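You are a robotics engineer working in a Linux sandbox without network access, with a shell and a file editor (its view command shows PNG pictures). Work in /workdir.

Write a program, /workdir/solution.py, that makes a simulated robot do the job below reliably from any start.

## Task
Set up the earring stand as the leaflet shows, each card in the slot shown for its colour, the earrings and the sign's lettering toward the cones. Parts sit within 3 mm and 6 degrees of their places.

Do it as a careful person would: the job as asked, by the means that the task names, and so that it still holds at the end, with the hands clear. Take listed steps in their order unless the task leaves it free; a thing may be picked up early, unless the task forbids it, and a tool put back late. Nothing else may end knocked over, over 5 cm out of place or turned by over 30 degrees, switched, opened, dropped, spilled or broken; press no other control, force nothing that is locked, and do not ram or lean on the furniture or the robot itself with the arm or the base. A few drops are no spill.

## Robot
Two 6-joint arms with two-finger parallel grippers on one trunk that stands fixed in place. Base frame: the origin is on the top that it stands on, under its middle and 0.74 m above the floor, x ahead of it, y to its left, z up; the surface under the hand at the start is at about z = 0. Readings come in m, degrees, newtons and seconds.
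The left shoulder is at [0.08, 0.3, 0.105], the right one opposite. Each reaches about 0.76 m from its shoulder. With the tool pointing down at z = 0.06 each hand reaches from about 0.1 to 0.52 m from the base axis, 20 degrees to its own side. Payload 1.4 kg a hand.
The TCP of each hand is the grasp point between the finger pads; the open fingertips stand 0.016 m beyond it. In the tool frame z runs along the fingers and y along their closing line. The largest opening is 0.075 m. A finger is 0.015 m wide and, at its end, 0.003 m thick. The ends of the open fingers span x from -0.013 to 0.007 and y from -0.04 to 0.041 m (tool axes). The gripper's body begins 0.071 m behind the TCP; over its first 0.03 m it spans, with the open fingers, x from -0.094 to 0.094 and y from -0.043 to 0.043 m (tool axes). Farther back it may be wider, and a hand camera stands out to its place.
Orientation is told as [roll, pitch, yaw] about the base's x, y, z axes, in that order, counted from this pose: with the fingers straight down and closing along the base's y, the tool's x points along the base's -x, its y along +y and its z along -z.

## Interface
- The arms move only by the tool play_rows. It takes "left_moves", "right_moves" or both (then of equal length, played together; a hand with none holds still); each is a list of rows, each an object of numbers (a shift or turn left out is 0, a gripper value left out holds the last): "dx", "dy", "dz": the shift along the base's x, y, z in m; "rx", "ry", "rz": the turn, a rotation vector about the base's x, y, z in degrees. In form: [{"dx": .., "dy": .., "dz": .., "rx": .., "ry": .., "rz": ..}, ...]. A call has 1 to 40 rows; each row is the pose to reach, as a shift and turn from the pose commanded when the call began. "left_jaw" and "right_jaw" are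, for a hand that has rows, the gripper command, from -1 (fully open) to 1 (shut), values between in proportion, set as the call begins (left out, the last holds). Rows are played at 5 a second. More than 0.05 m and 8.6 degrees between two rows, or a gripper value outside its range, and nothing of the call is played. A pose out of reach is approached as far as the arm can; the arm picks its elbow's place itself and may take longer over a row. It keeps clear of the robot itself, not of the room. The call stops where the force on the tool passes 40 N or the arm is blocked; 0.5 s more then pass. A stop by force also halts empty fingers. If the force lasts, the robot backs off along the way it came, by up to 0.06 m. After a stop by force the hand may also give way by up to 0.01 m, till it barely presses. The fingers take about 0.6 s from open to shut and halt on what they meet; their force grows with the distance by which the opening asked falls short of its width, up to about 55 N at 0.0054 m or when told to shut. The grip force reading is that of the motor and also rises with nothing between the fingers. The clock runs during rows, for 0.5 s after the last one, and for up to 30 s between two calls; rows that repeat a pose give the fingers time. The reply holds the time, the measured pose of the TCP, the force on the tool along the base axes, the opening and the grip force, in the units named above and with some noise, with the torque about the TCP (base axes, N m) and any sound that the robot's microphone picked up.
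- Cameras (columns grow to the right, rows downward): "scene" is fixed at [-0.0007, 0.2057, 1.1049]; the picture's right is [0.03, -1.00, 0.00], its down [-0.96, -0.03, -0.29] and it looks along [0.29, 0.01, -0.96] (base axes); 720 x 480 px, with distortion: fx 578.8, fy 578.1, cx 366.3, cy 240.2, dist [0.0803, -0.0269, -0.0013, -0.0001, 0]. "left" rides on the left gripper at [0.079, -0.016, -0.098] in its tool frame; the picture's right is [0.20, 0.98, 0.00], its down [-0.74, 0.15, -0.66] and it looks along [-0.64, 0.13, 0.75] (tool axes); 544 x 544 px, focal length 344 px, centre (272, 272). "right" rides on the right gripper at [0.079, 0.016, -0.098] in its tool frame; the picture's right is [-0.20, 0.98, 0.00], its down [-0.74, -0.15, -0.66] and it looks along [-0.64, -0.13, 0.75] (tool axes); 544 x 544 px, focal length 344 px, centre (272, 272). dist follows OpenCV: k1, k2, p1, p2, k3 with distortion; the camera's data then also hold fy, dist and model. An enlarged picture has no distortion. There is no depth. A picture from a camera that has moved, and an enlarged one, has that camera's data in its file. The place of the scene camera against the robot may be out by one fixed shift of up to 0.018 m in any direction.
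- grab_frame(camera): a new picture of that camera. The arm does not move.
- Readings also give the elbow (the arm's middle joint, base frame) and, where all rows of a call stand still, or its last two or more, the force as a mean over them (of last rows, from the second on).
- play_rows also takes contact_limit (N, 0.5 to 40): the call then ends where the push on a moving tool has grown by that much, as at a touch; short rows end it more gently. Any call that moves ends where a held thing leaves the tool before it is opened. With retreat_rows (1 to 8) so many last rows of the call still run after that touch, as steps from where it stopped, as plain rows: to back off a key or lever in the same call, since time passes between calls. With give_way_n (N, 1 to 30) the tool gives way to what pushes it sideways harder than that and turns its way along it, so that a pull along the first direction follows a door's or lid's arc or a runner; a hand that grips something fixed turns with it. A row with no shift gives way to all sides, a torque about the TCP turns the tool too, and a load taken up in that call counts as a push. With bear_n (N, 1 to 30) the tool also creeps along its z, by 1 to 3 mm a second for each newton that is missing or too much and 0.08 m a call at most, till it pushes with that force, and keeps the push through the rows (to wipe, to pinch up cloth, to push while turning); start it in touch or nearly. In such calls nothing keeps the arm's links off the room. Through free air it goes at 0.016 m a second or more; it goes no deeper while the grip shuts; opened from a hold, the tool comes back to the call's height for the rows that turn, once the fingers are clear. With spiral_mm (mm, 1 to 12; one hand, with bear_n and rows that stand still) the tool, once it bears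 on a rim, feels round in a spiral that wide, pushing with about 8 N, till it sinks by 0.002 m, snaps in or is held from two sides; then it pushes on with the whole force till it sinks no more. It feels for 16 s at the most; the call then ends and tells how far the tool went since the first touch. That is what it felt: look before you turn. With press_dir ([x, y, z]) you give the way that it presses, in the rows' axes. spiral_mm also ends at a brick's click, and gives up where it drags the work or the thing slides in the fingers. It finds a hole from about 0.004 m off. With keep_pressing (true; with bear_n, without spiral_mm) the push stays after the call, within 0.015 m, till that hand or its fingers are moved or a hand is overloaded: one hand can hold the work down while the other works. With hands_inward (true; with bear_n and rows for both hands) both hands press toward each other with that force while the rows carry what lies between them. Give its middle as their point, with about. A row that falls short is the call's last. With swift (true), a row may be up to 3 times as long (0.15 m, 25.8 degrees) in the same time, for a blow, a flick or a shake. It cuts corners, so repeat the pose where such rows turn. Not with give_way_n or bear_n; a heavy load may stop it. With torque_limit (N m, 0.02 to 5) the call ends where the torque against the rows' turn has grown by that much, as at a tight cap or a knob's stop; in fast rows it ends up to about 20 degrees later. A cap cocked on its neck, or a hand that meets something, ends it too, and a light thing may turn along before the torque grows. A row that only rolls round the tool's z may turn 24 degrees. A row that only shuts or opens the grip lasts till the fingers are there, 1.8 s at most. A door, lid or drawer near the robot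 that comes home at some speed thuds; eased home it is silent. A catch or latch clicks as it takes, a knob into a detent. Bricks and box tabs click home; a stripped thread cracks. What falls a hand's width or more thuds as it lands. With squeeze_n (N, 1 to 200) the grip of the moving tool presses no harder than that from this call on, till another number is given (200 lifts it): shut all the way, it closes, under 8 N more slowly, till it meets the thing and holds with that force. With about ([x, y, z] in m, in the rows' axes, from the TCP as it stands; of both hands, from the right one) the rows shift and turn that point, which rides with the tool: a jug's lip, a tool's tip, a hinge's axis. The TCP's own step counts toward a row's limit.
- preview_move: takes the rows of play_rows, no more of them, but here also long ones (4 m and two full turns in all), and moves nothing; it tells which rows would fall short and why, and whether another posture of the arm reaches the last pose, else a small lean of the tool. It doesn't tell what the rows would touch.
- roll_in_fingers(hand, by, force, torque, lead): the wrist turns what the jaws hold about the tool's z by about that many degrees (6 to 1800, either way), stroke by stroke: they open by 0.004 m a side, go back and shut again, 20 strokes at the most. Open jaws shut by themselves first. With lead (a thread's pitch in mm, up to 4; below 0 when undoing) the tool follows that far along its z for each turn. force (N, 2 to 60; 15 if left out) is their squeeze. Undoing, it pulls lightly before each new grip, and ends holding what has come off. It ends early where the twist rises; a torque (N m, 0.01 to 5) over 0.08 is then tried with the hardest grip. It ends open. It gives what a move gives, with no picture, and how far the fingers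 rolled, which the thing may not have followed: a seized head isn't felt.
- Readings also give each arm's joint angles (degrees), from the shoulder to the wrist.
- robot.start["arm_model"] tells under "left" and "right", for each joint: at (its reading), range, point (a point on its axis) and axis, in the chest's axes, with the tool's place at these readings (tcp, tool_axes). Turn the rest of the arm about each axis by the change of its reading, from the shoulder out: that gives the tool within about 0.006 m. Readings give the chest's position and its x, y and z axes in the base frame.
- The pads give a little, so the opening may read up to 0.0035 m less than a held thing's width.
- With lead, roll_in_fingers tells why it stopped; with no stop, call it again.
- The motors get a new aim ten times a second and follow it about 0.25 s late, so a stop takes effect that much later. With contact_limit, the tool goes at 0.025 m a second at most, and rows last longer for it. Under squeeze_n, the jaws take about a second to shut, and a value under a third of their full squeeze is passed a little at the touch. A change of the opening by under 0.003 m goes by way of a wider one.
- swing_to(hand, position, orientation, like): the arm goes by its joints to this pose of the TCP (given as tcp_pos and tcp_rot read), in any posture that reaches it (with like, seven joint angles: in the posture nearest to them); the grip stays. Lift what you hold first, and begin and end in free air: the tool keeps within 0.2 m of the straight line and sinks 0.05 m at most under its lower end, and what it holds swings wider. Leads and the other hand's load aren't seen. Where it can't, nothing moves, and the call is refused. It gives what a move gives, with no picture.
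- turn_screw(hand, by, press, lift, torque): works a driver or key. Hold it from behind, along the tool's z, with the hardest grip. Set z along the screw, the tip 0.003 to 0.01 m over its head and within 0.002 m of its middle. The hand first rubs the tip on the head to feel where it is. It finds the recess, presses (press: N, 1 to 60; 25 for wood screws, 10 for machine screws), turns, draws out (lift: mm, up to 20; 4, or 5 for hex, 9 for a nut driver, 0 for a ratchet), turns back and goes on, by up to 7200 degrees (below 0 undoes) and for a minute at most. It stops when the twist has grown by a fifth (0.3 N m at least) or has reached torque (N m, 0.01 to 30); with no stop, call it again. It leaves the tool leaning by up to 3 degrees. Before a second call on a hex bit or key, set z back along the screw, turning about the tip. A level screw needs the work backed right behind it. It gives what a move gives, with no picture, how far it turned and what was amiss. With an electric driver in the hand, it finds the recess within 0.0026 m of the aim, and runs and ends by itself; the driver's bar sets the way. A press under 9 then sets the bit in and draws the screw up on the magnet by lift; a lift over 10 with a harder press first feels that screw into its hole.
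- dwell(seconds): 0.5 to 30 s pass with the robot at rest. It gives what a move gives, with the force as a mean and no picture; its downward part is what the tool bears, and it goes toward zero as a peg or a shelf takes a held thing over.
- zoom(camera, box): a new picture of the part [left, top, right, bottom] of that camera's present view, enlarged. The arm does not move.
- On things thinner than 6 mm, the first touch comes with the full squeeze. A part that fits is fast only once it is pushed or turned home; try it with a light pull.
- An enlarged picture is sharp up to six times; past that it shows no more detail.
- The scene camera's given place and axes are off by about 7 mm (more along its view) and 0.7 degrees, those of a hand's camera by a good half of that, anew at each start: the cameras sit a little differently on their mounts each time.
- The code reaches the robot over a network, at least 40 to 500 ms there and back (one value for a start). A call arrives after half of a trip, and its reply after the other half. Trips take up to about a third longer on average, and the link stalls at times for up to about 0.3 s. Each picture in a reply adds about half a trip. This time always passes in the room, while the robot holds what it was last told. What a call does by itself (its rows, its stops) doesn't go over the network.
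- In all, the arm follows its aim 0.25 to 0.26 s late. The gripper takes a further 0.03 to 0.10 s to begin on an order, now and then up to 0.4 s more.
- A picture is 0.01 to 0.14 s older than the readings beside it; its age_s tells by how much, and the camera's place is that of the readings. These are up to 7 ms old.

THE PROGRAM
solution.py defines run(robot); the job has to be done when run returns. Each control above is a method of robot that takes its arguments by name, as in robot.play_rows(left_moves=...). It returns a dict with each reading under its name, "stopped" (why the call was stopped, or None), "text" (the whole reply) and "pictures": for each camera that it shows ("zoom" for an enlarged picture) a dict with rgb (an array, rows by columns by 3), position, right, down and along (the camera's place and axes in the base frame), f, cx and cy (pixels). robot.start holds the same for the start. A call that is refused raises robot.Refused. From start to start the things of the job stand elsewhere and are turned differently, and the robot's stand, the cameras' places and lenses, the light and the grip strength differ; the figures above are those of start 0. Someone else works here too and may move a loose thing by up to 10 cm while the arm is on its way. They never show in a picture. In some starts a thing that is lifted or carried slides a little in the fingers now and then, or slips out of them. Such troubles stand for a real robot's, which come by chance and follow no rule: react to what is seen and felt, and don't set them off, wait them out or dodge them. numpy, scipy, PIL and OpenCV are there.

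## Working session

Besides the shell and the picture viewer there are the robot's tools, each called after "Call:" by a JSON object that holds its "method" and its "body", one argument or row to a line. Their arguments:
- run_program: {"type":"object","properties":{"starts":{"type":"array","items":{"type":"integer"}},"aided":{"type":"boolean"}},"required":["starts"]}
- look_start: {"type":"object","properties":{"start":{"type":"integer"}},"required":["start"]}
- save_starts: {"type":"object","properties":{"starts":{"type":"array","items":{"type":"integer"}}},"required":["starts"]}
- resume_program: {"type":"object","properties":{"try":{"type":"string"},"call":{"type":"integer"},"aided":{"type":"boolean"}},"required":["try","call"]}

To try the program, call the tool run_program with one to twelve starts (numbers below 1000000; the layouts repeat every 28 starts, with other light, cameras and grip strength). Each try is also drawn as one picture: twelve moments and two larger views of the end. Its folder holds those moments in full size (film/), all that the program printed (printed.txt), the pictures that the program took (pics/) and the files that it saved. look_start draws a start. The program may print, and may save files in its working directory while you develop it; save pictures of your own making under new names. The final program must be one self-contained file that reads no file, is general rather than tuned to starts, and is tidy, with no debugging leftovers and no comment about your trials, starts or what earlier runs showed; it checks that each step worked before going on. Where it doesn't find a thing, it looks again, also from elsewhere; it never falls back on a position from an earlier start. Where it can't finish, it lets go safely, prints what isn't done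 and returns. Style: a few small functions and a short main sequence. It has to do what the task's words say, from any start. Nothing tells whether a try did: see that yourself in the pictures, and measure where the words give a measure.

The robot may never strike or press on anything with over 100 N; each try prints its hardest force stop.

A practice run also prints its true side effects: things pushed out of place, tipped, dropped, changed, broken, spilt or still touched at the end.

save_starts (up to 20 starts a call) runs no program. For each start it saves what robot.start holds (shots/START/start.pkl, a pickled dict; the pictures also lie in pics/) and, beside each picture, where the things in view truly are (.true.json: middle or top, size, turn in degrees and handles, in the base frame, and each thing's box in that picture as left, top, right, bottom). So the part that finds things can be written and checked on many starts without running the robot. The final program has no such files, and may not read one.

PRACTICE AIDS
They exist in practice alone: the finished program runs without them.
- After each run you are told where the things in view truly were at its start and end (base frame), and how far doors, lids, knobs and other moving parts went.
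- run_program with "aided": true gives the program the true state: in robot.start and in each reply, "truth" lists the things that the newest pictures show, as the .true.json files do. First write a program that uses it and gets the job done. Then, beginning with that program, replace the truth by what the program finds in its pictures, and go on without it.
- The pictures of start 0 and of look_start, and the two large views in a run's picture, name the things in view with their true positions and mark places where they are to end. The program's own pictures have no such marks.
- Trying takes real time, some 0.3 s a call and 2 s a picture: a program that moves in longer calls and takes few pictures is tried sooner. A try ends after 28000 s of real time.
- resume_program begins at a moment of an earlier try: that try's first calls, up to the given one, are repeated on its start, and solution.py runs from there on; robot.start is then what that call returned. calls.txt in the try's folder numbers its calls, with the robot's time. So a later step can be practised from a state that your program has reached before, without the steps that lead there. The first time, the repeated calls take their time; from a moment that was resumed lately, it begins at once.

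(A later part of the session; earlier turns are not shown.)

```bash
cd /workdir; cp -r src src_c12; ls src; cat src/build.sh; wc src/p*.py
```

```text
at.sh
build.sh
cb.py
cone.py
cr.py
debug.py
dims.py
drops.py
ed.py
ev.sh
fake.py
fr.py
hb.py
hb.sh
hv.py
ins.sh
lastov.sh
leaf.py
lean.py
lf.py
lg.sh
lr.py
overlay.py
p1_geometry.py
p2_kit.py
p3_world.py
p4_vision.py
p5_plan.py
p6_bench.py
p7_act.py
p8_find.py
p9_job.py
rl.py
seat.py
sim.py
st.py
sv.py
t1.py
t2.py
t3.py
t4.py
t5.py
td.py
tf.py
tg.py
th.py
tl.py
truth.py
ts.py
vb.py
views.pkl
vo.py
vw.py
why.py
why2.py
x5.py
x6.py
xcommon.py
xp.py
xs.py
#!/bin/bash
# usage: build.sh [extra files...]  (no args = final)
cd /workdir/src; cat p[1-9]_*.py "$@" > /workdir/solution.py; python -c "import ast;ast.parse(open('/workdir/solution.py').read())" && wc -l /workdir/solution.py
   175    909   7000 src/p1_geometry.py
    44    415   2979 src/p2_kit.py
   223   1480  11151 src/p3_world.py
   466   3502  27039 src/p4_vision.py
   367   2660  21230 src/p5_plan.py
   126   1045   7850 src/p6_bench.py
   130    801   6216 src/p7_act.py
   325   2000  16351 src/p8_find.py
   501   2751  22994 src/p9_job.py
  2357  15563 122810 total
```

```bash
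cd /workdir/src; export OMP_NUM_THREADS=1; nproc; (timeout 500 python t4.py 19 > /tmp/t4.txt 2>&1 &) ; for i in 0 1 2 3 4 5 6; do (timeout 550 python tf.py $i > /tmp/tf$i.txt 2>&1 &); done; cat p9_job.py
```

```text
1

# ---------------------------------------------------------------- handling a part

FINGERTIPS = np.array([[0, 0, 0.016], [-0.02, 0, -0.01]])
SWAY = 0.011


def best_opening(bench, arm, q, width):
    """The opening around a part that leaves the fingers most room."""
    openings = np.minimum(width + np.array([0.005, 0.008, 0.012, 0.018, 0.026]), FULL_OPENING)
    gaps = gauge(bench, arm, skip=[arm.load])(np.tile(q, (len(openings), 1)), openings)
    return openings[np.argmax(np.minimum(gaps, (openings - width) / 2) + 0.05 * openings)]


def expect(bench, view, thing, *others):
    """Corrects the belief by a picture, which must not show that the first of these things has gone."""
    least = 0.45 * (not thing.trusted) if thing.parent else 0.1 if thing.trusted else GOOD_MATCH
    if observe(bench, view, thing, *others).get(thing, 1) < least:
        raise Trouble(f"the {thing.name} isn't where it was")


def holds(arm, width):
    """Whether the opening fits a part of that width; a card is too thin for it to tell."""
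    return 0.6 * width - 0.0015 < arm.opening < 1.1 * width + 0.003


def check_load(bench, arm):
    """Learns from a picture how the load lies in the fingers, and makes sure that it is still there."""
    part = arm.load
    match = observe(bench, hand_view(bench, arm), part) if holds(arm, arm.width) else None
    if match is None or arm.opening < 0.0005 and match.get(part, 1) < 0.25 + 0.2 * bool(part.failures and arm.opening < 0.00025):
        lose_load(arm)
        raise Trouble(f"the {part.name} isn't in the hand")
    return match


def take(bench, part, arm, grip, turn=EYE):
    """Closes the hand on the part, wherever that is; in a seat, the fingers bring it to this turn."""
    def goal():
        return (seat_pose(bench, part, part.seat) @ turn if part.seat else part.pose()) @ grip.pose

    set_jaws(bench, arm, best_opening(bench, arm, arm.solve(goal()), grip.width + SWAY * bool(part.seat)))
    lookout = arm.solve(goal() @ shift(y=-0.028 * arm.side, z=-0.055))
    if joint_room(lookout) > 2 and gauge(bench, arm)(lookout[None])[0] > 0.012:
        travel(bench, arm, lookout)
    else:
        travel(bench, arm, arm.solve(goal()), short=0.06)
    expect(bench, hand_view(bench, arm), part)
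    travel(bench, arm, arm.solve(goal()))
    if not part.parent:
        expect(bench, hand_view(bench, arm), part)
    if settle(bench, arm, goal(), FINGERTIPS, 0.0012, 3) > 0.005:
        raise Trouble(f"the hand didn't get to the {part.name}")
    if standoff(part, grip) > SHALLOW:
        glide(bench, arm, goal() @ shift(z=standoff(part, grip)[0] - 0.01), touching=True)
    off = change(EYE, inv(arm.pose()) @ goal()) * [1, 0, 1, 0, 1, 0]
    part.trusted, part.slots = False, [part.pose()] * bool(part.parent and part.parent not in bench.arms)
    set_jaws(bench, arm, 0, squeeze_n=40)
    if not holds(arm, grip.width):
        raise Trouble(f"the hand missed the {part.name}")
    part.put(arm, twist(off), (1, 0.4, 1, 0.7, 1.5, 0.7), inv(grip.pose))
    arm.load, arm.width, part.seat = part, grip.width, None


def let_go(bench, arm):
    opening = best_opening(bench, arm, arm.q, max(arm.opening, arm.width))
    arm.load = None
    set_jaws(bench, arm, opening)
    step_back(bench, arm)


def pick_up(bench, part, step):
    park(bench, bench.other(step.arm), goal=step.arm.solve(part.pose() @ step.grip.pose))
    rise = lift(part) + MM
    take(bench, part, step.arm, step.grip)
    glide(bench, step.arm, shift(z=rise) @ step.arm.pose())
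    check_load(bench, step.arm)


def drag(bench, part):
    """Sets a shut hand on a part that can't be gripped where it lies, and draws it toward open ground."""
    slides = plan_slides(bench, part)
    cost, arm, pose, move = min((plan_drag(bench, part, arm, *slides) for arm in bench.arms), key=lambda plan: plan[0])
    if cost == np.inf:
        raise NoWay(f"the {part.name} can't be reached")
    park(bench, bench.other(arm), goal=arm.solve(pose))
    set_jaws(bench, arm, 0)
    touch = inv(part.pose()) @ pose
    travel(bench, arm, arm.solve(shift(z=0.008) @ pose))
    expect(bench, hand_view(bench, arm), part)
    pressed = shift(z=-0.012) @ part.pose() @ touch
    drawn = shift(*move + 0.012 * move / norm(move) * [1, 1, 0]) @ pressed
    drive(bench, arm, arm.solve(np.array(line(arm.pose(), pressed, 0.004) + line(pressed, drawn, 0.004))), touching=True)
    glide(bench, arm, shift(z=0.015) @ arm.pose(), touching=True)
    part.last, part.pivot = part.middle() + move, None


def display(bench, arm, facing):
    """Holds the load above the table so that the scene camera looks at it from this direction."""
    q, view = random_postures(60000), View(bench.overview, bench.camera, [], [])
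    poses = arm.base.pose() @ joint_frames(arm.side, q)[-1] @ inv(arm.pose()) @ arm.load.pose() @ shift(*arm.load.shape.middle)
    local = inv(view.camera.pose()) @ poses
    costs = 5 * (local[:, :3, :3] @ facing * local[:, :3, 3]).sum(1) / norm(local[:, :3, 3], axis=1)
    costs += norm((q - arm.q) * JOINT_REACH, axis=1) + 3 * poses[:, 2, 3]
    costs += 9 * ~(view.inside(view.project(local[:, :3, 3]), 60) & in_reach(poses[:, :3, 3]))
    k = np.argsort(costs)[:1500]
    k = k[np.argsort(-gauge(bench, arm, load_points(arm))(q[k]).clip(None, 0.03), kind="stable")[:40]]
    for i in k:
        points = apply(poses[i], arm.load.shape.grid - arm.load.shape.middle)
        costs[i] += 6 * sum(behind(view.eye(), *spheres, points).mean() for spheres in (arm.spheres(q[i]), bench.other(arm).spheres()))
    travel(bench, arm, q[k[costs[k].argmin()]])


def turn_right(bench, part):
    """Shows a part that had fallen to the cameras till its marks tell which way round it is."""
    arm, marks = part.parent, part.kind.marks
    view, scores = hand_view(bench, arm), np.zeros(len(marks.flips))
    for count in range(7):
        observe(bench, view, part)
        scores += [mark_score(view, marks, part.pose() @ flip) for flip in marks.flips]
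        flip = marks.flips[np.argmax(scores + 0.02 * rng.random(len(scores)))]
        if scores.max() > max(np.sort(scores)[-2] + 0.15, 0.17):
            part.rest, part.fallen = part.rest @ flip, False
            return
        facing, radius = flip[:3, :3] @ marks.facing, 0.02 + norm(part.shape.high - part.shape.low) / 2
        if count % 3 == 2:
            view = look_at(bench, apply(part.pose(), part.shape.corners), 0.12 + radius, 2 * part.pose()[:3, :3] @ facing)
        else:
            park(bench, bench.other(arm))
            display(bench, arm, facing)
            view = scene_view(bench, part.middle(), radius)
    raise Trouble(f"it can't be told which way round the {part.name} is")


def hand_over(bench, part, step):
    giver = part.parent
    park(bench, step.arm, goal=step.meeting)
    travel(bench, giver, step.meeting)
    part.doubt((0.7, 0.1, 0.7, 0.2, 1, 0.2))
    take(bench, part, step.arm, step.grip)
    let_go(bench, giver)


def occupant(bench, seat):
    return next((part for part in bench.parts if part.seat is seat), None)


def seat_pose(bench, part, seat):
    """Where the part belongs, given how its supports truly stand."""
    pose, supports = bench.plinth.pose() @ seat.pose, [occupant(bench, support) for support in seat.supports]
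    if not supports or None in supports:
        return pose
    mates = apply(pose, part.kind.mates)
    moves = np.array([apply(thing.pose() @ inv(thing.frame() @ thing.rest), mate[None])[0] - mate for thing, mate in zip(supports, mates)])
    across = mates[1] - mates[0]
    return changed(pose, np.r_[moves.mean(0), np.cross(across, moves[1] - moves[0]) / (across @ across)])


def tipping(mates, degrees):
    """Raises the second of two mating points about the first."""
    axis = np.cross(mates[-1] - mates[0], [0, 0, 1])
    return changed(shift(*mates[0]), np.r_[0, 0, 0, axis / (norm(axis) + 1e-9) * degrees * RAD]) @ shift(*-mates[0])


def insert(bench, part, seat, turn):
    """Rubs the held part into its seat in small circles; a long tab goes in corner first."""
    arm, kind = part.parent, part.kind
    mates = apply(inv(arm.pose()) @ part.pose(), kind.mates)

    def tool(height, aside=(0, 0), tip=0, inward=0):
        lean = shift(*inward * (corners[-1] - corners[0])) @ tipping(corners, tip)
        return shift(z=height) @ seat_pose(bench, part, seat) @ shift(*aside) @ lean @ turn @ inv(part.pose()) @ arm.pose()

    def heights():
        return off_by(part.pose(), seat_pose(bench, part, seat) @ turn, kind.mates)[:, 2]

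    def look(*doubtful):
        if check_load(bench, arm).get(bench.plinth, 0) > 0.8:
            observe(bench, scene_view(bench, part.middle(), 0.17), *doubtful)
        else:
            expect(bench, scene_view(bench, part.middle(), 0.17), bench.plinth, *doubtful)

    def rub(rim, radius, tip):
        t = np.linspace(0, 1, 24 if radius > 2 else 10 if radius > 1 else 5)
        angles = np.arange(len(t)) + rng.random() * 7
        circle = np.c_[np.cos(angles), np.sin(angles) * (1 - 0.13 * tip)] * np.interp(t, [0, 0.15, 0.55, 0.8, 1], [0, 1, 1, 0.3, 0])[:, None]
        poses = [tool(max(rim - np.interp(u, [0, 0.15, 0.6, 1], [-1, 2, 6, 8]) * MM, -0.004), radius * MM * aside,
                      tip * np.interp(u, [0.7, 0.9], [1, 0]), tip / 100 * np.interp(u, [0.5, 0.7, 0.9, 1], [1, -1, -1, 0]))
                 for u, aside in zip(t, circle)]
        drive(bench, arm, arm.solve(np.array(poses)), touching=True)
        return heights().mean() < rim - 0.0045

    part.slots.append(seat_pose(bench, part, seat))
    corners = kind.mates[np.argsort(norm(mates, axis=1))]
    if joint_room(arm.solve(tool(kind.rise, tip=kind.tip))) < 3:
        corners = corners[::-1]
    park(bench, bench.other(arm), goal=arm.solve(tool(kind.rise)))
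    travel(bench, arm, arm.solve(tool(kind.rise)), short=0.025)
    part.doubt((0.7, 0.1, 0.7, 0.2, 1, 0.2))
    look()
    travel(bench, arm, arm.solve(tool(kind.rise, tip=kind.tip, inward=kind.tip / 100)))
    rim = kind.depth
    for attempt in range(8):
        if attempt % 2 == 0:
            look(*[part] * bool(attempt or part is bench.sign and part.failures))
        settle(bench, arm, tool(rim + 0.004, tip=kind.tip, inward=kind.tip / 100), mates, 0.001, 2)
        sinking = rub(rim, kind.rub[attempt % len(kind.rub)], kind.tip)
        while sinking and heights().max() > 0.001:
            sinking = rub(heights().mean(), 1, 0)
        part.doubt((0.7, 0.1, 0.7, 0.2, 1, 0.2))
        if heights().max() < 0.0025 + 0.0004 * attempt:
            check_load(bench, arm)
            if heights().max() < 0.004 + 0.0004 * attempt:
                return
        rim = kind.depth if kind.tip else min(kind.depth, heights().max() + 0.002)
        glide(bench, arm, shift(z=rim + 0.004 - heights().mean()) @ arm.pose(), touching=True)
    raise Trouble(f"the {part.name} didn't go in")


def misplacement(bench, part):
    return norm(off_by(part.pose(), seat_pose(bench, part, part.seat), part.kind.mates), axis=1).max()


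def confirm_seat(bench, part, view):
    """Makes sure that the part sits in its seat: by this view, or else by views from close by."""
    unlike, credit = [], 0
    for count in range(4):
        match = observe(bench, close_view(bench, part, unlike) if count else view, part).get(part, 0)
        off = misplacement(bench, part)
        credit += int(match > 0.75 - 0.04 * count and off < 0.003) - int(match > GOOD_MATCH and off > 0.006)
        if credit > 0:
            return
        if count < 3:
            part.put(bench.plinth, part.seat.pose, part.kind.play)
    part.seat = None
    raise Trouble(f"the {part.name} doesn't sit in its place")


def prop_up(bench, card, seat):
    """Sets a held card upright against the front wall of its slot, where the weight of its earrings can't tilt it."""
    arm, place = card.parent, seat_pose(bench, card, seat)
    hold, off = inv(card.pose()) @ arm.pose(), change(EYE, inv(place) @ card.pose())
    tools = place @ twist(np.array([off * [1, 0, 1, lean, 1, 0] for lean in (0, 0.3, 0.6, 1)])) @ hold
    q = arm.solve(tools)
    tool = tools[np.argmax([*(joint_room(q) > 0.5)[:-1] & (gauge(bench, arm)(np.nan_to_num(q[:-1])) > 0.001), True])]
    for ahead in np.arange(1, 3.5, 0.5) * MM:
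        glide(bench, arm, shift(*MM * UP - ahead * place[:3, 1]) @ tool, touching=True)
        if (inv(place) @ card.pose())[1, 3] < -0.00095:
            break


def release(bench, part, seat):
    """Leaves the held part in the seat that it has reached."""
    arm = part.parent
    if part in bench.cards.values():
        prop_up(bench, part, seat)
    part.put(bench.plinth, seat.pose, part.kind.play)
    bench.plinth.trusted = False
    if seat.spare:
        lay(part, part.pose(), FLAT.spread)
        let_go(bench, arm)
        return expect(bench, hand_view(bench, arm), part)
    part.seat = seat
    let_go(bench, arm)
    confirm_seat(bench, part, hand_view(bench, arm))


def leaning_cards(bench, cards, limit):
    """Those of a row of cards that lean by more than the limit, as seen aslant from both sides."""
    points = np.vstack([apply(card.pose(), card.shape.corners[:8]) for card in cards])
    for card in cards:
        card.doubt((0.3, 0.3, 0, 3, 0, 0.3))
    for side in (-0.7, 0.7):
        with suppress(Trouble):
            observe(bench, look_at(bench, points, 0.24, bench.plinth.pose()[:3, :3] @ [side, -0.8, 0.5]), *cards)
    return [card for card in cards if abs(card.pose()[2, 1]) > limit * RAD]


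# ---------------------------------------------------------------- the job

def relocate(bench, thing):
    """Makes sure of a thing's place. If it has gone, tries the slots that it was near, and then looks all around."""
    fallen = thing.kind and (thing.parent or not thing.found())
    if thing.found():
        thing.last = thing.middle()
        thing.trusted = inspect(bench, thing, 1 + bool(fallen)) and (fallen or norm(thing.middle() - thing.last) < 0.005)
        if thing.trusted:
            return
        if fallen and thing.parent is not bench.table:
            thing.slots.append(thing.frame() @ thing.rest)
    for pose in thing.slots[::-1][:3]:
        if norm(thing.put(bench.table, pose, (2, 2, 2, 4, 2, 2)).middle() - thing.last) < 0.06 and inspect(bench, thing, 2):
            return
    thing.pivot = None
    if fallen:
        thing.rests, thing.fallen = thing.kind.falls, bool(thing.kind.marks)
    search(bench, [thing], thing.last, 0.1, 0.17 + 0.4 * norm(thing.shape.high - thing.shape.low))
    thing.slots = []


def recheck(bench, part):
    """Takes a close look at a mounted part, and finds out where it is if it has left its seat."""
    try:
        confirm_seat(bench, part, close_view(bench, part, []))
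    except Trouble as trouble:
        print("Checking again:", trouble)
        if not part.seat:
            relocate(bench, part)


def check_base(bench, base):
    """Finds the plinth or a board anew if it has been moved. Till then its last place stays an obstacle."""
    pose = base.pose()
    try:
        if observe(bench, scene_view(bench, base.middle(), 0.25), base).get(base, 0) < 0.75:
            relocate(bench, base)
    finally:
        if not base.found():
            lay(base, pose, FLAT.spread)


def recover(bench, part):
    """Brings the hands and the belief back into a known state after trouble."""
    for arm in bench.arms:
        with suppress(Trouble):
            if arm.load and arm.load.parent is arm:
                check_load(bench, arm)
        with suppress(Trouble):
            if not arm.load or arm.load.parent is not arm:
                let_go(bench, arm)
    for arm in 2 * sorted(bench.arms, key=lambda arm: bool(arm.load)):
        with suppress(Trouble):
            park(bench, arm)
    lost = not part.found()
    if lost:
        relocate(bench, part)
    for base in (bench.plinth, bench.card_board, bench.part_board):
        if base in (bench.plinth, part.parent):
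            check_base(bench, base)
    if len(part.failures) == 3 and not any(arm.load for arm in bench.arms):
        calibrate(bench)
    if part.seat:
        recheck(bench, part)
    elif part.parent not in bench.arms and not lost:
        relocate(bench, part)


def choose(bench, options):
    """The part that is in a hand, or else one that is easy to mount, with its route and how that ends."""
    held = [option for option in options if option[0].parent in bench.arms]
    plans = []
    for part, seats in held or sorted(options, key=lambda option: len(option[0].failures)):
        plans.append((part, *(plan_route(bench, part, seats) if part.found() else (None, None, np.inf))))
        if plans[-1][-1] < (5 if len(options) < 3 else 25):
            break
    return min(plans, key=lambda plan: plan[-1])[:-1]


def mount(bench, part, route, ending):
    """Takes the part along its route and into a seat, or to a spare place where it can be gripped better."""
    step = route[0] if route else None
    try:
        if route and part.parent not in bench.arms:
            pick_up(bench, part, step)
        if part.fallen and part.parent in bench.arms:
            return turn_right(bench, part)
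        if not route and part.found() and not part.parent:
            drag(bench, part)
        if not route:
            raise Trouble(f"no way to its place was found for the {part.name}")
        for step in route[1:]:
            hand_over(bench, part, step)
        insert(bench, part, *ending)
        release(bench, part, ending[0])
    except FAULTS as trouble:
        print("Trying again:", trouble)
        part.failures += [(step.arm, step.grip.pose)] if step else []
        recover(bench, part)


def straighten(bench, card):
    """Grips a card that leans in its slot, and sets it upright. Tells whether a hand can get at it."""
    seat, grips = card.seat, pick(card.kind.grips, (card.kind.grips.cost < MAKESHIFT) & (card.kind.grips.width < 0.002))
    ways, wide = [], grips._replace(width=grips.width + SWAY)
    for arm in bench.arms:
        for lean in (0, -2, 2):
            turn = shift(y=-0.0006) @ rot("x", lean)
            costs = 2 * abs(lean) + pose_costs(bench, arm, card, wide, seat_pose(bench, card, seat) @ turn, 0.002)
            ways.append((costs.min(), arm, pick(grips, costs.argmin()), turn))
    cost, arm, grip, turn = min(ways, key=lambda way: way[0])
    if cost == np.inf:
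        return False
    try:
        park(bench, bench.other(arm), goal=arm.solve(seat_pose(bench, card, seat) @ turn @ grip.pose))
        take(bench, card, arm, grip, turn)
        release(bench, card, seat)
    except FAULTS as trouble:
        print("Trying again:", trouble)
        with suppress(*FAULTS):
            recover(bench, card)
    return True


def leaflet_steps(bench):
    """The steps that the leaflet shows, each as its parts with the seats that they may take."""
    sides = [Seat(shift(x * MM, 0.0225, 0.022)) for x in SIDE_X]
    pegs = [Seat(shift(x * MM, -0.066, 0.022)) for x in PEG_X]
    lower, upper = Seat(shift(0, -0.0155, 0.047), sides), Seat(shift(0, 0.0325, 0.097), sides)
    rows = (upper, ("yellow", "blue", "orange", "black")), (lower, ("red", "white", "green", "pink"))
    return [[(side, sides) for side in bench.sides],
            *[[(rail, [seat]) for rail in bench.rails] for seat in (lower, upper)],
            *[[(bench.cards[colour], [Seat(rail.pose @ shift(x * MM, 0, 0.014), [rail, rail])]) for colour, x in zip(colours, CARD_X)]
              for rail, colours in rows],
            [(bench.sign, [Seat(shift(0, 0.0705, 0.1795), sides)])],
            [(cone, pegs) for cone in bench.cones]]


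def open_options(bench, step):
    options = [(part, [seat for seat in seats if not occupant(bench, seat)]) for part, seats in step if not part.seat]
    return [option for option in options if option[1]]


def mount_all(bench, step):
    patience = len(step) + 16
    while open_options(bench, step):
        if patience <= 0:
            raise Trouble("a step couldn't be finished")
        try:
            patience -= 1
            mount(bench, *choose(bench, open_options(bench, step)))
        except FAULTS as trouble:
            print("Trying again:", trouble)
            patience -= 8 * isinstance(trouble, NotFound)


def set_upright(bench, row, limit):
    for _ in range(3):
        cards = leaning_cards(bench, [card for card, _ in row], limit)
        if not sum(straighten(bench, card) for card in cards if not any(arm.load for arm in bench.arms)):
            return
        mount_all(bench, row)


def assemble(bench, steps):
    """Takes the steps in order. Leaning cards are set upright before the sign bars the way to them, and again at the end."""
    *frame, upper_row, lower_row, sign, cones = steps
    for stage, limit in (([*frame, upper_row, lower_row], 3), ([sign, cones], 4.4)):
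        for step in stage:
            mount_all(bench, step)
        for row in (lower_row, upper_row):
            set_upright(bench, row, limit)


def review(bench):
    """Looks over the finished stand from above and from the front. Tells whether every part still sits in its place."""
    unsure, toward = bench.parts, 0.6 * UP - bench.plinth.pose()[:3, 1]
    for row in (None, -0.06, 0.06):
        with suppress(Trouble):
            points = apply(bench.plinth.pose(), box((-60, 60), (-60, 60), (40, 160)) * MM + [row or 0, 0, 0])
            match = observe(bench, look_at(bench, points, 0.3, toward) if row else plain_view(bench, bench.plinth, 0.24))
            unsure = [part for part in unsure if match.get(part, 0) < 0.7 or misplacement(bench, part) > 0.003]
    for part in unsure:
        recheck(bench, part)
    return all(part.seat for part in bench.parts)


def put_aside(bench, arm):
    """Lowers the load onto a free place and lets it go."""
    q, load = random_postures(60000), load_points(arm)
    points = apply(arm.base.pose() @ joint_frames(arm.side, q)[-1], load[::len(load) // 20 + 1])
    k = np.argsort(points[..., 2].mean(1) + 9 * ((points[..., 2].min(1) < 0.02) | ~in_reach(points).all(1)))[:2000]
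    clearance = gauge(bench, arm, load)
    travel(bench, arm, q[k[np.argmax(clearance(q[k]) > 0.015)]])
    for _ in range(3):
        glide(bench, arm, shift(z=0.002 - clearance(arm.q[None])[0]) @ arm.pose(), touching=True)
    lay(arm.load, arm.load.pose(), FLAT.spread)
    let_go(bench, arm)


def clear_hands(bench):
    for arm in bench.arms:
        with suppress(*FAULTS):
            if arm.load:
                put_aside(bench, arm)
            park(bench, arm)


def run(robot):
    bench = Bench(robot)
    steps = leaflet_steps(bench)
    try:
        survey(bench)
        for _ in range(3):
            assemble(bench, steps)
            if review(bench):
                break
    except FAULTS as trouble:
        print("Giving up:", trouble)
    clear_hands(bench)
    missing = [part.name for part in bench.parts if not part.seat]
    print("Not done: " + ", ".join(missing) if missing else "The stand is set up.")
```

```bash
cd /workdir/src; cat p8_find.py
```

```text
# ---------------------------------------------------------------- looking for things

UP = np.array([0, 0, 1.0])


def hand_view(bench, arm):
    picture = bench.robot.grab_frame(camera=arm.name)["pictures"][arm.name]
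    return View(picture, arm.camera, bench.things + arm.fingers, bench.arms)


def scene_view(bench, point, radius):
    """An enlarged picture of the scene camera around a point."""
    whole = View(bench.overview, bench.camera, [], [])
    point = apply(inv(bench.camera.pose()), np.array([point]))[0]
    half = whole.size / 2 * np.clip(2 * radius * whole.f / point[2] / whole.size[1], 1 / 6, 1)
    middle = np.clip(whole.project(point), half, whole.size - half)
    picture = bench.robot.zoom(camera="scene", box=[int(v) for v in (*(middle - half), *(middle + half))])["pictures"]["zoom"]
    return View(picture, bench.camera, bench.things + [finger for arm in bench.arms for finger in arm.fingers], bench.arms)


def wider_doubts(bench, thing):
    """How far a thing may have slid: in the fingers, in its seat or rack, or on the table."""
    if thing.parent in bench.arms:
        return (6, 0.5, 6, 1, 8, 1), (3, 1, 3, 10, 5, 10), (20, 0.5, 20, 1, 20, 1)
    if thing.parent:
        return [thing.kind.play] + [(3, 3, 6, 4, 4, 2)] * bool(thing.seat or thing.failures)
    return [(8, 8, 0.1, 0.1, 0.1, 6)] + [(5, 5, 8, 8, 8, 4)] * any(rest.spread is ASKEW for rest in thing.rests)


def observe(bench, view, *wanted):
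    """Corrects the belief by a picture. Tells for each thing that should show how well it matched."""
    belief, known = bench.belief, [thing for thing in bench.placed() if thing.eyes and thing is not bench.leaflet]
    match = align(view, known) if known else {}
    for thing in filter(Thing.found, wanted):
        if thing not in known or match.get(thing, 1) < GOOD_MATCH:
            match.update(align(view, [thing]))
        for spread in wider_doubts(bench, thing):
            if match.get(thing, 1) < 0.85:
                before = belief.saved()
                thing.doubt(spread)
                quality = align(view, [thing]).get(thing, 0)
                if quality > max(0.72, match[thing] + 0.15):
                    match[thing] = quality
                else:
                    belief.x, belief.cov = before
        off = slip(view, thing) * thing.rest[:3, 0] if thing in bench.rails and match.get(thing, 0) > 0.45 else 0
        if norm(off) > 0.002:
            belief.x[thing.block][:3] += off
            thing.doubt(np.r_[2 * abs(off) / norm(off), 0, 0, 0])
            match.update(align(view, [thing], search=False))
    for thing, quality in match.items():
        thing.eyes += [view.eye()] * int(quality > GOOD_MATCH)
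        if thing in bench.sides and thing.parent in match:
            match[thing.parent] = max(match[thing.parent], quality - 0.15)
    return match


def vantage(bench, arm, points, distance, toward, unlike):
    """A free posture from which the hand's camera has a good view of these points, from a new side; and its cost."""
    q = random_postures(60000)
    cameras = arm.base.pose() @ joint_frames(arm.side, q)[-1] @ arm.camera.pivot
    target, eyes = np.mean(points, 0), cameras[:, :3, 3]
    local = np.einsum("nji,nj->ni", cameras[:, :3, :3], target - eyes)
    slopes, sight = local[:, :2] / np.maximum(local[:, 2:], 1e-3), (eyes - target) / norm(local, axis=1, keepdims=True)
    costs = 4 * norm(slopes - [0, -0.3], axis=1) + 5 * abs(np.log(np.maximum(local[:, 2], 1e-3) / distance))
    costs += 1.5 * norm((q - arm.q) * JOINT_REACH, axis=1) - 4 * sight @ toward + np.clip(q[:, 2] - 135, 0, None) / 10
    for eye in unlike:
        costs += np.clip(3 - norm(eyes - eye, axis=1) / 0.05, 0, None)
    k = np.argsort(costs)[:600]
    k = k[gauge(bench, arm, load_points(arm))(q[k]) >= 0.03][:25]
    for i in k:
        costs[i] += 6 * hidden(bench, eyes[i], points).mean()
    return (q[k[costs[k].argmin()]], costs[k].min()) if len(k) else (None, np.inf)


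def hidden(bench, eye, points):
    """Which of the points have something well before them, seen from the eye."""
    depth = np.full(len(points), np.inf)
    for thing in bench.placed():
        back = inv(thing.pose())
        depth = np.minimum(depth, thing.shape.cast((back @ np.r_[eye, 1])[:3], (points - eye) @ back[:3, :3].T)[0])
    return (1 - depth) * norm(points - eye, axis=1) > 0.03


def look_at(bench, points, distance, toward=UP, unlike=(), arms=None):
    """A view of these points by the camera of the free hand that is placed best for it."""
    options = [(*vantage(bench, arm, points, distance, toward, unlike), arm) for arm in arms or bench.arms if not arm.load]
    q, _, arm = min(options, key=lambda option: option[1], default=(None,) * 3)
    if q is None:
        raise NoWay("no place to look from was found")
    travel(bench, arm, q)
    other = bench.other(arm)
    if not other.load and behind(arm.camera.pose()[:3, 3], *other.spheres(), points).mean() > 0.05:
        park(bench, other)
    return hand_view(bench, arm)


def close_view(bench, thing, unlike):
    """A view of a thing's broad face from close by; the place that it is taken from is added to unlike."""
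    sizes = thing.shape.high - thing.shape.low
    face = thing.pose()[:3, sizes.argmin()] * (np.ptp(np.sort(sizes)[:2]) > 0.02 or bool(thing.seat))
    face *= np.sign(face @ (-bench.plinth.pose()[:3, 1] if thing.seat else [-1, 0, 1]))
    view = look_at(bench, apply(thing.pose(), thing.shape.grid[::4]), 0.17 + 0.45 * sizes.max(), 0.7 * UP + 0.6 * face, unlike)
    unlike.append(view.eye())
    return view


def inspect(bench, thing, needed=1):
    """Looks at a thing from several sides. Tells whether so many views in a row agree on where it is."""
    unlike, hits, misses = [], 0, 0
    for _ in range(2 + needed):
        before = thing.pose()
        match = observe(bench, close_view(bench, thing, unlike), thing).get(thing)
        if match and match > 0.7:
            hits = 1 + hits * (norm(off_by(before, thing.pose(), thing.shape.corners), axis=1).mean() < 0.004)
        elif match is not None:
            misses += 1 + (match < 0.4)
        if hits >= needed or misses >= 2:
            break
    return hits >= needed


def looks(bench, middle, spread, radius):
    """Views by the scene camera and by the hands' cameras, always of the likely places that have been seen least."""
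    spots = box(np.linspace(0.04, 0.62, 16), np.linspace(-0.48, 0.66, 30), [0.025])
    needs = np.outer([1, 0.3], np.exp(-(((spots[:, :2] - middle[:2]) / spread) ** 2).sum(1) / 2) + 0.02)
    near, unlike = cdist(spots, spots) < radius, []
    while True:
        by_hand, k = np.unravel_index(np.argmax(needs ** 2 @ near), needs.shape)
        odds = needs[by_hand] * near[k]
        area = rng.choice(spots, 100, p=odds / odds.sum())
        needs[by_hand, near[k]] *= 0.6
        try:
            for arm in bench.arms[:2 - 2 * by_hand]:
                park(bench, arm, area)
            toward = UP + rng.normal(size=3) * [1, 1, 0] * min(1, len(unlike) / 8)
            view = look_at(bench, area, 0.2 + radius / 2, toward / norm(toward), unlike) if by_hand else scene_view(bench, area.mean(0), radius)
        except Trouble as trouble:
            print("Looking elsewhere:", trouble)
            view = scene_view(bench, area.mean(0), radius)
        unlike.append(view.eye())
        shows = view.inside(view.project(apply(inv(view.camera.pose()), spots)), 30) & ~view.blocked(spots, 0.01) & near[k]
        shows &= ~hidden(bench, view.eye(), spots) | (distances(bench, spots) < 0)
        needs[:, shows] *= np.where(np.arange(2) == by_hand, 0.3, 0.7)[:, None]
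        yield view


def loosen(bench):
    """Forgets most of what has been learnt of the arms and the cameras, and doubts the things on the table."""
    (x, cov), robot = bench.first_belief, slice(bench.fence.block.start)
    bench.belief.fade(robot, 0.6, np.zeros(robot.stop))
    bench.belief.x[robot] += 0.4 * x[robot]
    bench.belief.cov[robot, robot] += 0.64 * cov[robot, robot]
    for thing in bench.placed():
        if thing.rests and not thing.parent:
            thing.doubt((6, 6, 0, 0, 0, 1.5))


def verify_spot(bench, thing, unlike, near_misses):
    """Looks at a spotted thing from close by. If it isn't plainly there, tries to spot it anew and gives it back in a list."""
    view, before = close_view(bench, thing, unlike), bench.belief.saved()
    match = observe(bench, view, *dict.fromkeys((thing, bench.leaflet))).get(thing, 0)
    earlier = sum(norm(place - thing.middle()) < 0.015 for place in near_misses)
    if match >= max(0.84 - 0.06 * earlier, 0.7) and not overlaps(view, thing, thing.pose()):
        return []
    near_misses += [thing.middle()] * int(match > GOOD_MATCH)
    guess, thing.pivot = Guess(thing.pose(), thing.rests[0].spread), None
    if not thing.kind:
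        bench.belief.x, bench.belief.cov = before
    return spot(view, [thing], [guess])


def search(bench, things, middle, spread, radius):
    """Looks for things till each has been spotted in one picture and then seen plainly from close by."""
    wide, spotted, unlike, near_misses = looks(bench, middle, spread, radius), [], [], []
    try:
        for count in range(16 + 10 * len(things)):
            if count % 10 == 9 and not things[0].kind:
                loosen(bench)
            if spotted:
                spotted = spotted[1:] + verify_spot(bench, spotted[0], unlike, near_misses)
            else:
                view = next(wide)
                observe(bench, view)
                spotted = spot(view, [thing for thing in things if not thing.found()])
            if not spotted and all(thing.found() for thing in things):
                return
    finally:
        for thing in spotted:
            thing.pivot = None
    raise NotFound("not found: " + ", ".join(thing.name for thing in things if not thing.found()))


def fence_off(bench, unseen):
    """Keeps the arms off the trunk, the walls and the next table, and above the height of whatever hasn't been seen yet."""
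    if bench.card_board.found():
        x, y = bench.card_board.pose()[:2, 3] / MM
        blocks = [((x + 395, 999), ALL, ALL), (ALL, (y + 880, 999), ALL), (ALL, (-999, y - 330), (0, 80))]
    else:
        blocks = [((660, 999), ALL, ALL), (ALL, (520, 999), ALL)]
    blocks += [((near, 999), ALL, (-99, height)) for near, height in ((-999, 0), (130, 70), (380, 250)) if height <= unseen]
    trunk = [lathe([(30, 0), (30, 1000)]), box((-120, 20), (-200, 200), (0, 60)), box((-300, -20), (-85, 85), (0, 500))]
    bench.fence.shape = Shape((None, [box(*block) for block in blocks] + trunk))


def wake(bench, arm):
    """Learns from the fingers how the camera sits on the hand, and draws the arm up and back."""
    backdrop = Thing(bench.belief, "backdrop", Shape((GREY, [box(ALL, ALL, (300, 310))]))).put(arm, EYE, np.zeros(6))
    align(View(bench.robot.start["pictures"][arm.name], arm.camera, arm.fingers + [backdrop], []), arm.fingers)
    for goal in (arm.q + [0, -25, 20, -2, 0, 0], np.array([0, -25, 85, 70, 0, 0])):
        path = straight(arm.q, goal)
        follow(bench, arm, path, np.full(len(path), 0.03))


def calibrate(bench):
    """Learns the errors of arms and cameras by looking at the plinth and the boards, and starts anew if the views disagree."""
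    for attempt in range(3):
        matches = []
        if attempt:
            loosen(bench)
        for arm, board in zip(bench.arms, (bench.part_board, bench.card_board)):
            unlike = []
            park(bench, bench.other(arm))
            for thing in (board, bench.plinth, bench.plinth, board):
                view = look_at(bench, apply(thing.pose(), box(span(0, 0.16), span(0, 0.16), [0.02])), 0.28, unlike=unlike, arms=[arm])
                matches.append(observe(bench, view).get(thing, 1))
                unlike.append(view.eye())
        match = observe(bench, plain_view(bench, bench.plinth, 0.35))
        matches += [match.get(thing, 1) for thing in (bench.plinth, bench.card_board, bench.part_board)]
        if sorted(matches)[1] > 0.7:
            return


def colour_costs(view, cards):
    """How badly each card's colour, in any light, fits what shows at each card's place."""
    gains, costs = np.linspace(-1.2, 1, 23), np.zeros((len(cards), len(cards)))
    lights = np.outer(np.exp(gains), (1, 0.95, 0.86))
    lit = np.log(np.minimum(np.array([card.shape.colour for card in cards])[:, None] * lights, 255) + 15)
    for place, card in enumerate(cards):
        points = apply(card.pose(), box(np.linspace(-20, 20, 9), [0], np.linspace(16, 60, 9)) * MM)
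        local = apply(inv(view.camera.pose()), points)
        pixels, slant = view.project(local), (view.eye() - card.middle()) @ card.pose()[:3, 1] / local[0, 2]
        k = view.inside(pixels) & ~view.blocked(points) & (abs(view.render(view.scene(), pixels)[0] - local[:, 2]) < 0.004)
        if k.sum() > 20 and abs(slant) > 0.3:
            seen = np.log(np.median(sample(view.image, pixels[k]), axis=0) + 15)
            costs[:, place] = (((lit - seen) ** 2).sum(2) / 0.09 ** 2 + ((gains + 0.2) / 0.5) ** 2).min(1)
    return costs.clip(0, 20)


def assign(costs):
    """The cheapest place for each row, and by how much the next best assignment is dearer."""
    rows, places = linear_sum_assignment(costs)
    barred = [costs + 1e6 * np.outer(rows == row, rows == place) for row, place in zip(rows, places)]
    return places, min(each[linear_sum_assignment(each)].sum() for each in barred) - costs[rows, places].sum()


def sort_cards(bench):
    """Tells by their colours which card stands where in the racks; in glare, their backs tell more than their fronts."""
    board, cards, costs, unlike = bench.card_board, list(bench.cards.values()), np.zeros((8, 8)), []
    for count, side in enumerate((-1, 0, 1, -1, 1, 0, 1, -1)):
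        toward = 0.7 * (UP + side * board.pose()[:3, 1])
        view = look_at(bench, np.array([card.middle() for card in cards]), 0.27, toward, unlike) if side else scene_view(bench, board.middle(), 0.13)
        unlike.append(view.eye())
        if observe(bench, view, board).get(board, 0) > GOOD_MATCH:
            costs += colour_costs(view, cards)
        places, margin = assign(costs)
        if count and margin > 15 - 2 * count:
            for card, pivot in zip(cards, [cards[place].pivot for place in places]):
                card.pivot = pivot
            return observe(bench, view, *cards)
    raise Trouble("the cards' colours couldn't be told apart")


def find_leaflet(bench):
    """Looks for the leaflet, first of all behind the boards."""
    x, y, _ = (bench.card_board.middle() + bench.part_board.middle()) / 2 + [0.18, 0, 0]
    if not inspect(bench, lay(bench.leaflet, shift(x, y) @ rot("z", -90), (15, 25, *FLAT.spread[2:]))):
        bench.leaflet.pivot = None
        search(bench, [bench.leaflet], (x, y), 0.15, 0.3)


def plain_view(bench, thing, radius):
    """A view of a thing by the scene camera, with the arms out of the way."""
    for arm in bench.arms:
        park(bench, arm, apply(thing.pose(), thing.shape.grid))
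    return scene_view(bench, thing.middle(), radius)


def face_plinth(bench):
    face_right(plain_view(bench, bench.plinth, 0.2), bench.plinth)


def face_sides(bench):
    view = close_view(bench, bench.sides[0], [])
    observe(bench, view, *bench.sides, bench.sign)
    for side in bench.sides:
        face_right(view, side)


def persist(action, *arguments):
    """Tries an action up to three times."""
    for _ in range(2):
        try:
            return action(*arguments)
        except FAULTS as trouble:
            print("Trying again:", trouble)
    return action(*arguments)


def survey(bench):
    """Finds everything on the table."""
    for arm in bench.arms:
        wake(bench, arm)
    bench.first_belief = bench.belief.saved()
    fence_off(bench, 250)
    persist(search, bench, [bench.plinth, bench.part_board, bench.card_board], (0.33, 0.1), (0.15, 0.4), 0.45)
    persist(find_leaflet, bench)
    fence_off(bench, 70)
    for stage in (face_plinth, calibrate, sort_cards, face_sides):
        persist(stage, bench)
    persist(search, bench, bench.rails, bench.part_board.middle(), 0.25, 0.3)
    persist(search, bench, bench.cones, bench.card_board.middle(), 0.25, 0.2)
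    fence_off(bench, 0)
```

```bash
sleep 420; tail -n 8 /tmp/t4.txt; for i in 0 1 2 3 4 5 6; do echo "--- $i"; tail -n 4 /tmp/tf$i.txt; done; ps aux | grep -c "tf.py"
```

```text
The stand is set up.
19 35 2102 225 sid:inf sid:l1 sid:l1 rai:l3 rai:l2 yel:rl17 blu:r3 ora:l6 bla:r7 bla:r7 red:l5 whi:l3 gre:r5 pin:r1 sig:lr9 con:r4 con:l3
--- 0
0 43 48 s side 7.0s 9:0.84a 10:0.79a 11:0.78a 11:0.77a 44:0.76 => 0.99 [-1. -8.  3.]
0 43 50 s side 6.0s 12:0.86a 7:0.82a 10:0.77a 25:0.75a 46:0.74 => 0.98 [ -3. -11.   4.]
--- 1
1 60 37 s side 6.9s 18:1.61a 24:1.59a 23:1.58a 26:1.58a 12:1.58a => 0.97 [9. 5. 3.]
1 60 38 s side 6.8s 13:1.56a 26:1.55a 24:1.55a 25:1.55a 12:1.53a => 0.94 [10.  4.  3.]
--- 2
2 62 28 s side 7.7s 17:1.06a 36:1.04 7:0.99a 28:0.98a 6:0.97a => 0.91 [-3.  4. -6.]
2 62 29 s side 7.2s 35:0.87 9:0.86a 2:0.86a 8:0.86a 2:0.85a => 0.91 [-4.  4. -3.]
--- 3
3 68 27 s side 7.9s 5:0.59a 4:0.55a 82:0.53a 6:0.52a 5:0.51a => 0.83 [3. 3. 2.]
3 68 28 s side 6.8s 87:0.57a 37:0.55a 38:0.51a 75:0.48a 74:0.46a => 0.40 [37.  0. -7.]
--- 4
4 39 318 s sign 7.5s 9:1.26a 7:1.22a 11:1.19a 8:1.17a 29:1.13a => 0.81 [-6.  2.  6.]
4 39 319 s sign 6.7s 12:1.24a 8:1.20a 9:1.17a 13:1.16a 4:1.15a => 0.84 [-6.  1.  7.]
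--- 5
  File "/workdir/src/tf.py", line 16, in <module>
    s,ns,name,c=CASES[i];V={d['n']:d for d in pickle.load(open(f'/workdir/runs/019_start{s}/views.pkl','rb'))}
                                                          ~~~~^^^^^^^^^^^^^^^^^^^^^^^^^^^^^^^^^^^^^^^^^^^^^^
FileNotFoundError: [Errno 2] No such file or directory: '/workdir/runs/019_start41/views.pkl'
--- 6
6 64 231 s sign 6.3s 60:0.31 81:0.30 => 0.70 [ 24.   4. -77.]
6 64 232 s sign 6.7s  => 0.00 False
1
```

```bash
cd /workdir/src; export OMP_NUM_THREADS=1; cat tf.py; cat /tmp/t4.txt; cd ../src_c11; timeout 200 python tf.py 3 6 2>&1 | tail
```

```text
# offline test of hunt/best_fit on fallen parts: tf.py [indices]
__name__='x';exec(open('/workdir/src/dims.py').read());exec(open('/workdir/src/overlay.py').read())
CASES=[(43,(48,50),'side',(270,42,50)),(60,(37,38),'side',(366,268,43)),(62,(28,29),'side',(377,217,45)),(68,(27,28),'side',(362,375,63)),
(39,(318,319),'sign',(388,270,74)),(41,(324,325),'sign',(425,78,50)),(64,(231,232),'sign',(424,237,123)),(42,(49,50),'rail',(256,131,35)),
(74,(186,),'green card',(300,61,78)),(74,(218,),'pink card',(307,39,101)),(74,(73,),'blue card',(346,61,143)),(39,(108,),'blue card',(115,-4,5)),(39,(165,),'yellow card',(466,-339,5)),
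(45,(182,),'red card',(482,200,5)),(64,(107,),'black card',(467,19,14)),(64,(101,),'orange card',(296,-20,29))]
KINDS=dict(side=side_kind(),rail=rail_kind(),sign=sign_kind(),card=card_kind())
def prep(d,name):
    v=load_view(d);v.arms=v.arms+[];[setattr(t,'pivot',None) for t in v.things if t.par in('left','right')];cnt=2 if name in('side','rail') else 1
    same=[t for t in v.things if t.name==name]
    if len(same)==cnt: v.things.remove([t for t in same if not t.par][-1] if any(not t.par for t in same) else same[-1])
    t=Thing(v.camera.belief,name,SH[name]);t.rests=KINDS[name.split()[-1]].falls;t.headings=(-360,360);v.things.append(t);return v,t
if sys.argv[0].endswith('tf.py'):
  ims=[];labs=[]
  for i in (map(int,sys.argv[1:]) if sys.argv[1:] else range(len(CASES))):
    s,ns,name,c=CASES[i];V={d['n']:d for d in pickle.load(open(f'/workdir/runs/019_start{s}/views.pkl','rb'))}
    for n in ns:
        v,t=prep(V[n],name);t0=time.time();G=hunt(v,t);t1=time.time();f=best_fit(v,t,G)
        mid=lambda P:apply(P,t.shape.middle[None])[0]*1e3
        print(i,s,n,V[n]['cam'][0],name,'%.1fs'%(t1-t0),' '.join('%.0f:%.2f%s'%(norm(mid(g.pose)-c),g.score,'a'*(g.spread is ASKEW)) for g in G),'=> %.2f'%f.score,f.pose is not None and (mid(f.pose)-c).round(),flush=True)
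        if f.pose is not None: lay(t,f.pose,ASKEW)
        ims.append(cv2.resize(overlay(v,[t]*t.found()) if t.found() else v.image.astype(np.uint8)[...,::-1].copy(),(400,300),interpolation=cv2.INTER_AREA));labs.append(f'{i}:{n}')
  mont(ims,4,'/workdir/v/a.png',1,labs)
The stand is set up.
19 35 2102 225 sid:inf sid:l1 sid:l1 rai:l3 rai:l2 yel:rl17 blu:r3 ora:l6 bla:r7 bla:r7 red:l5 whi:l3 gre:r5 pin:r1 sig:lr9 con:r4 con:l3
3 68 27 s side 2.1s 5:0.59a 4:0.55a 82:0.53a 6:0.52a 5:0.51a => 0.83 [3. 3. 2.]
3 68 28 s side 1.9s 87:0.57a 37:0.55a 38:0.51a 75:0.48a 74:0.46a => 0.40 [37.  0. -7.]
6 64 231 s sign 1.8s 45:0.34a 34:0.32a 66:0.31a => 0.71 [13.  1. 33.]
6 64 232 s sign 1.7s 24:0.35a => 0.68 [-16. -10.  14.]
```

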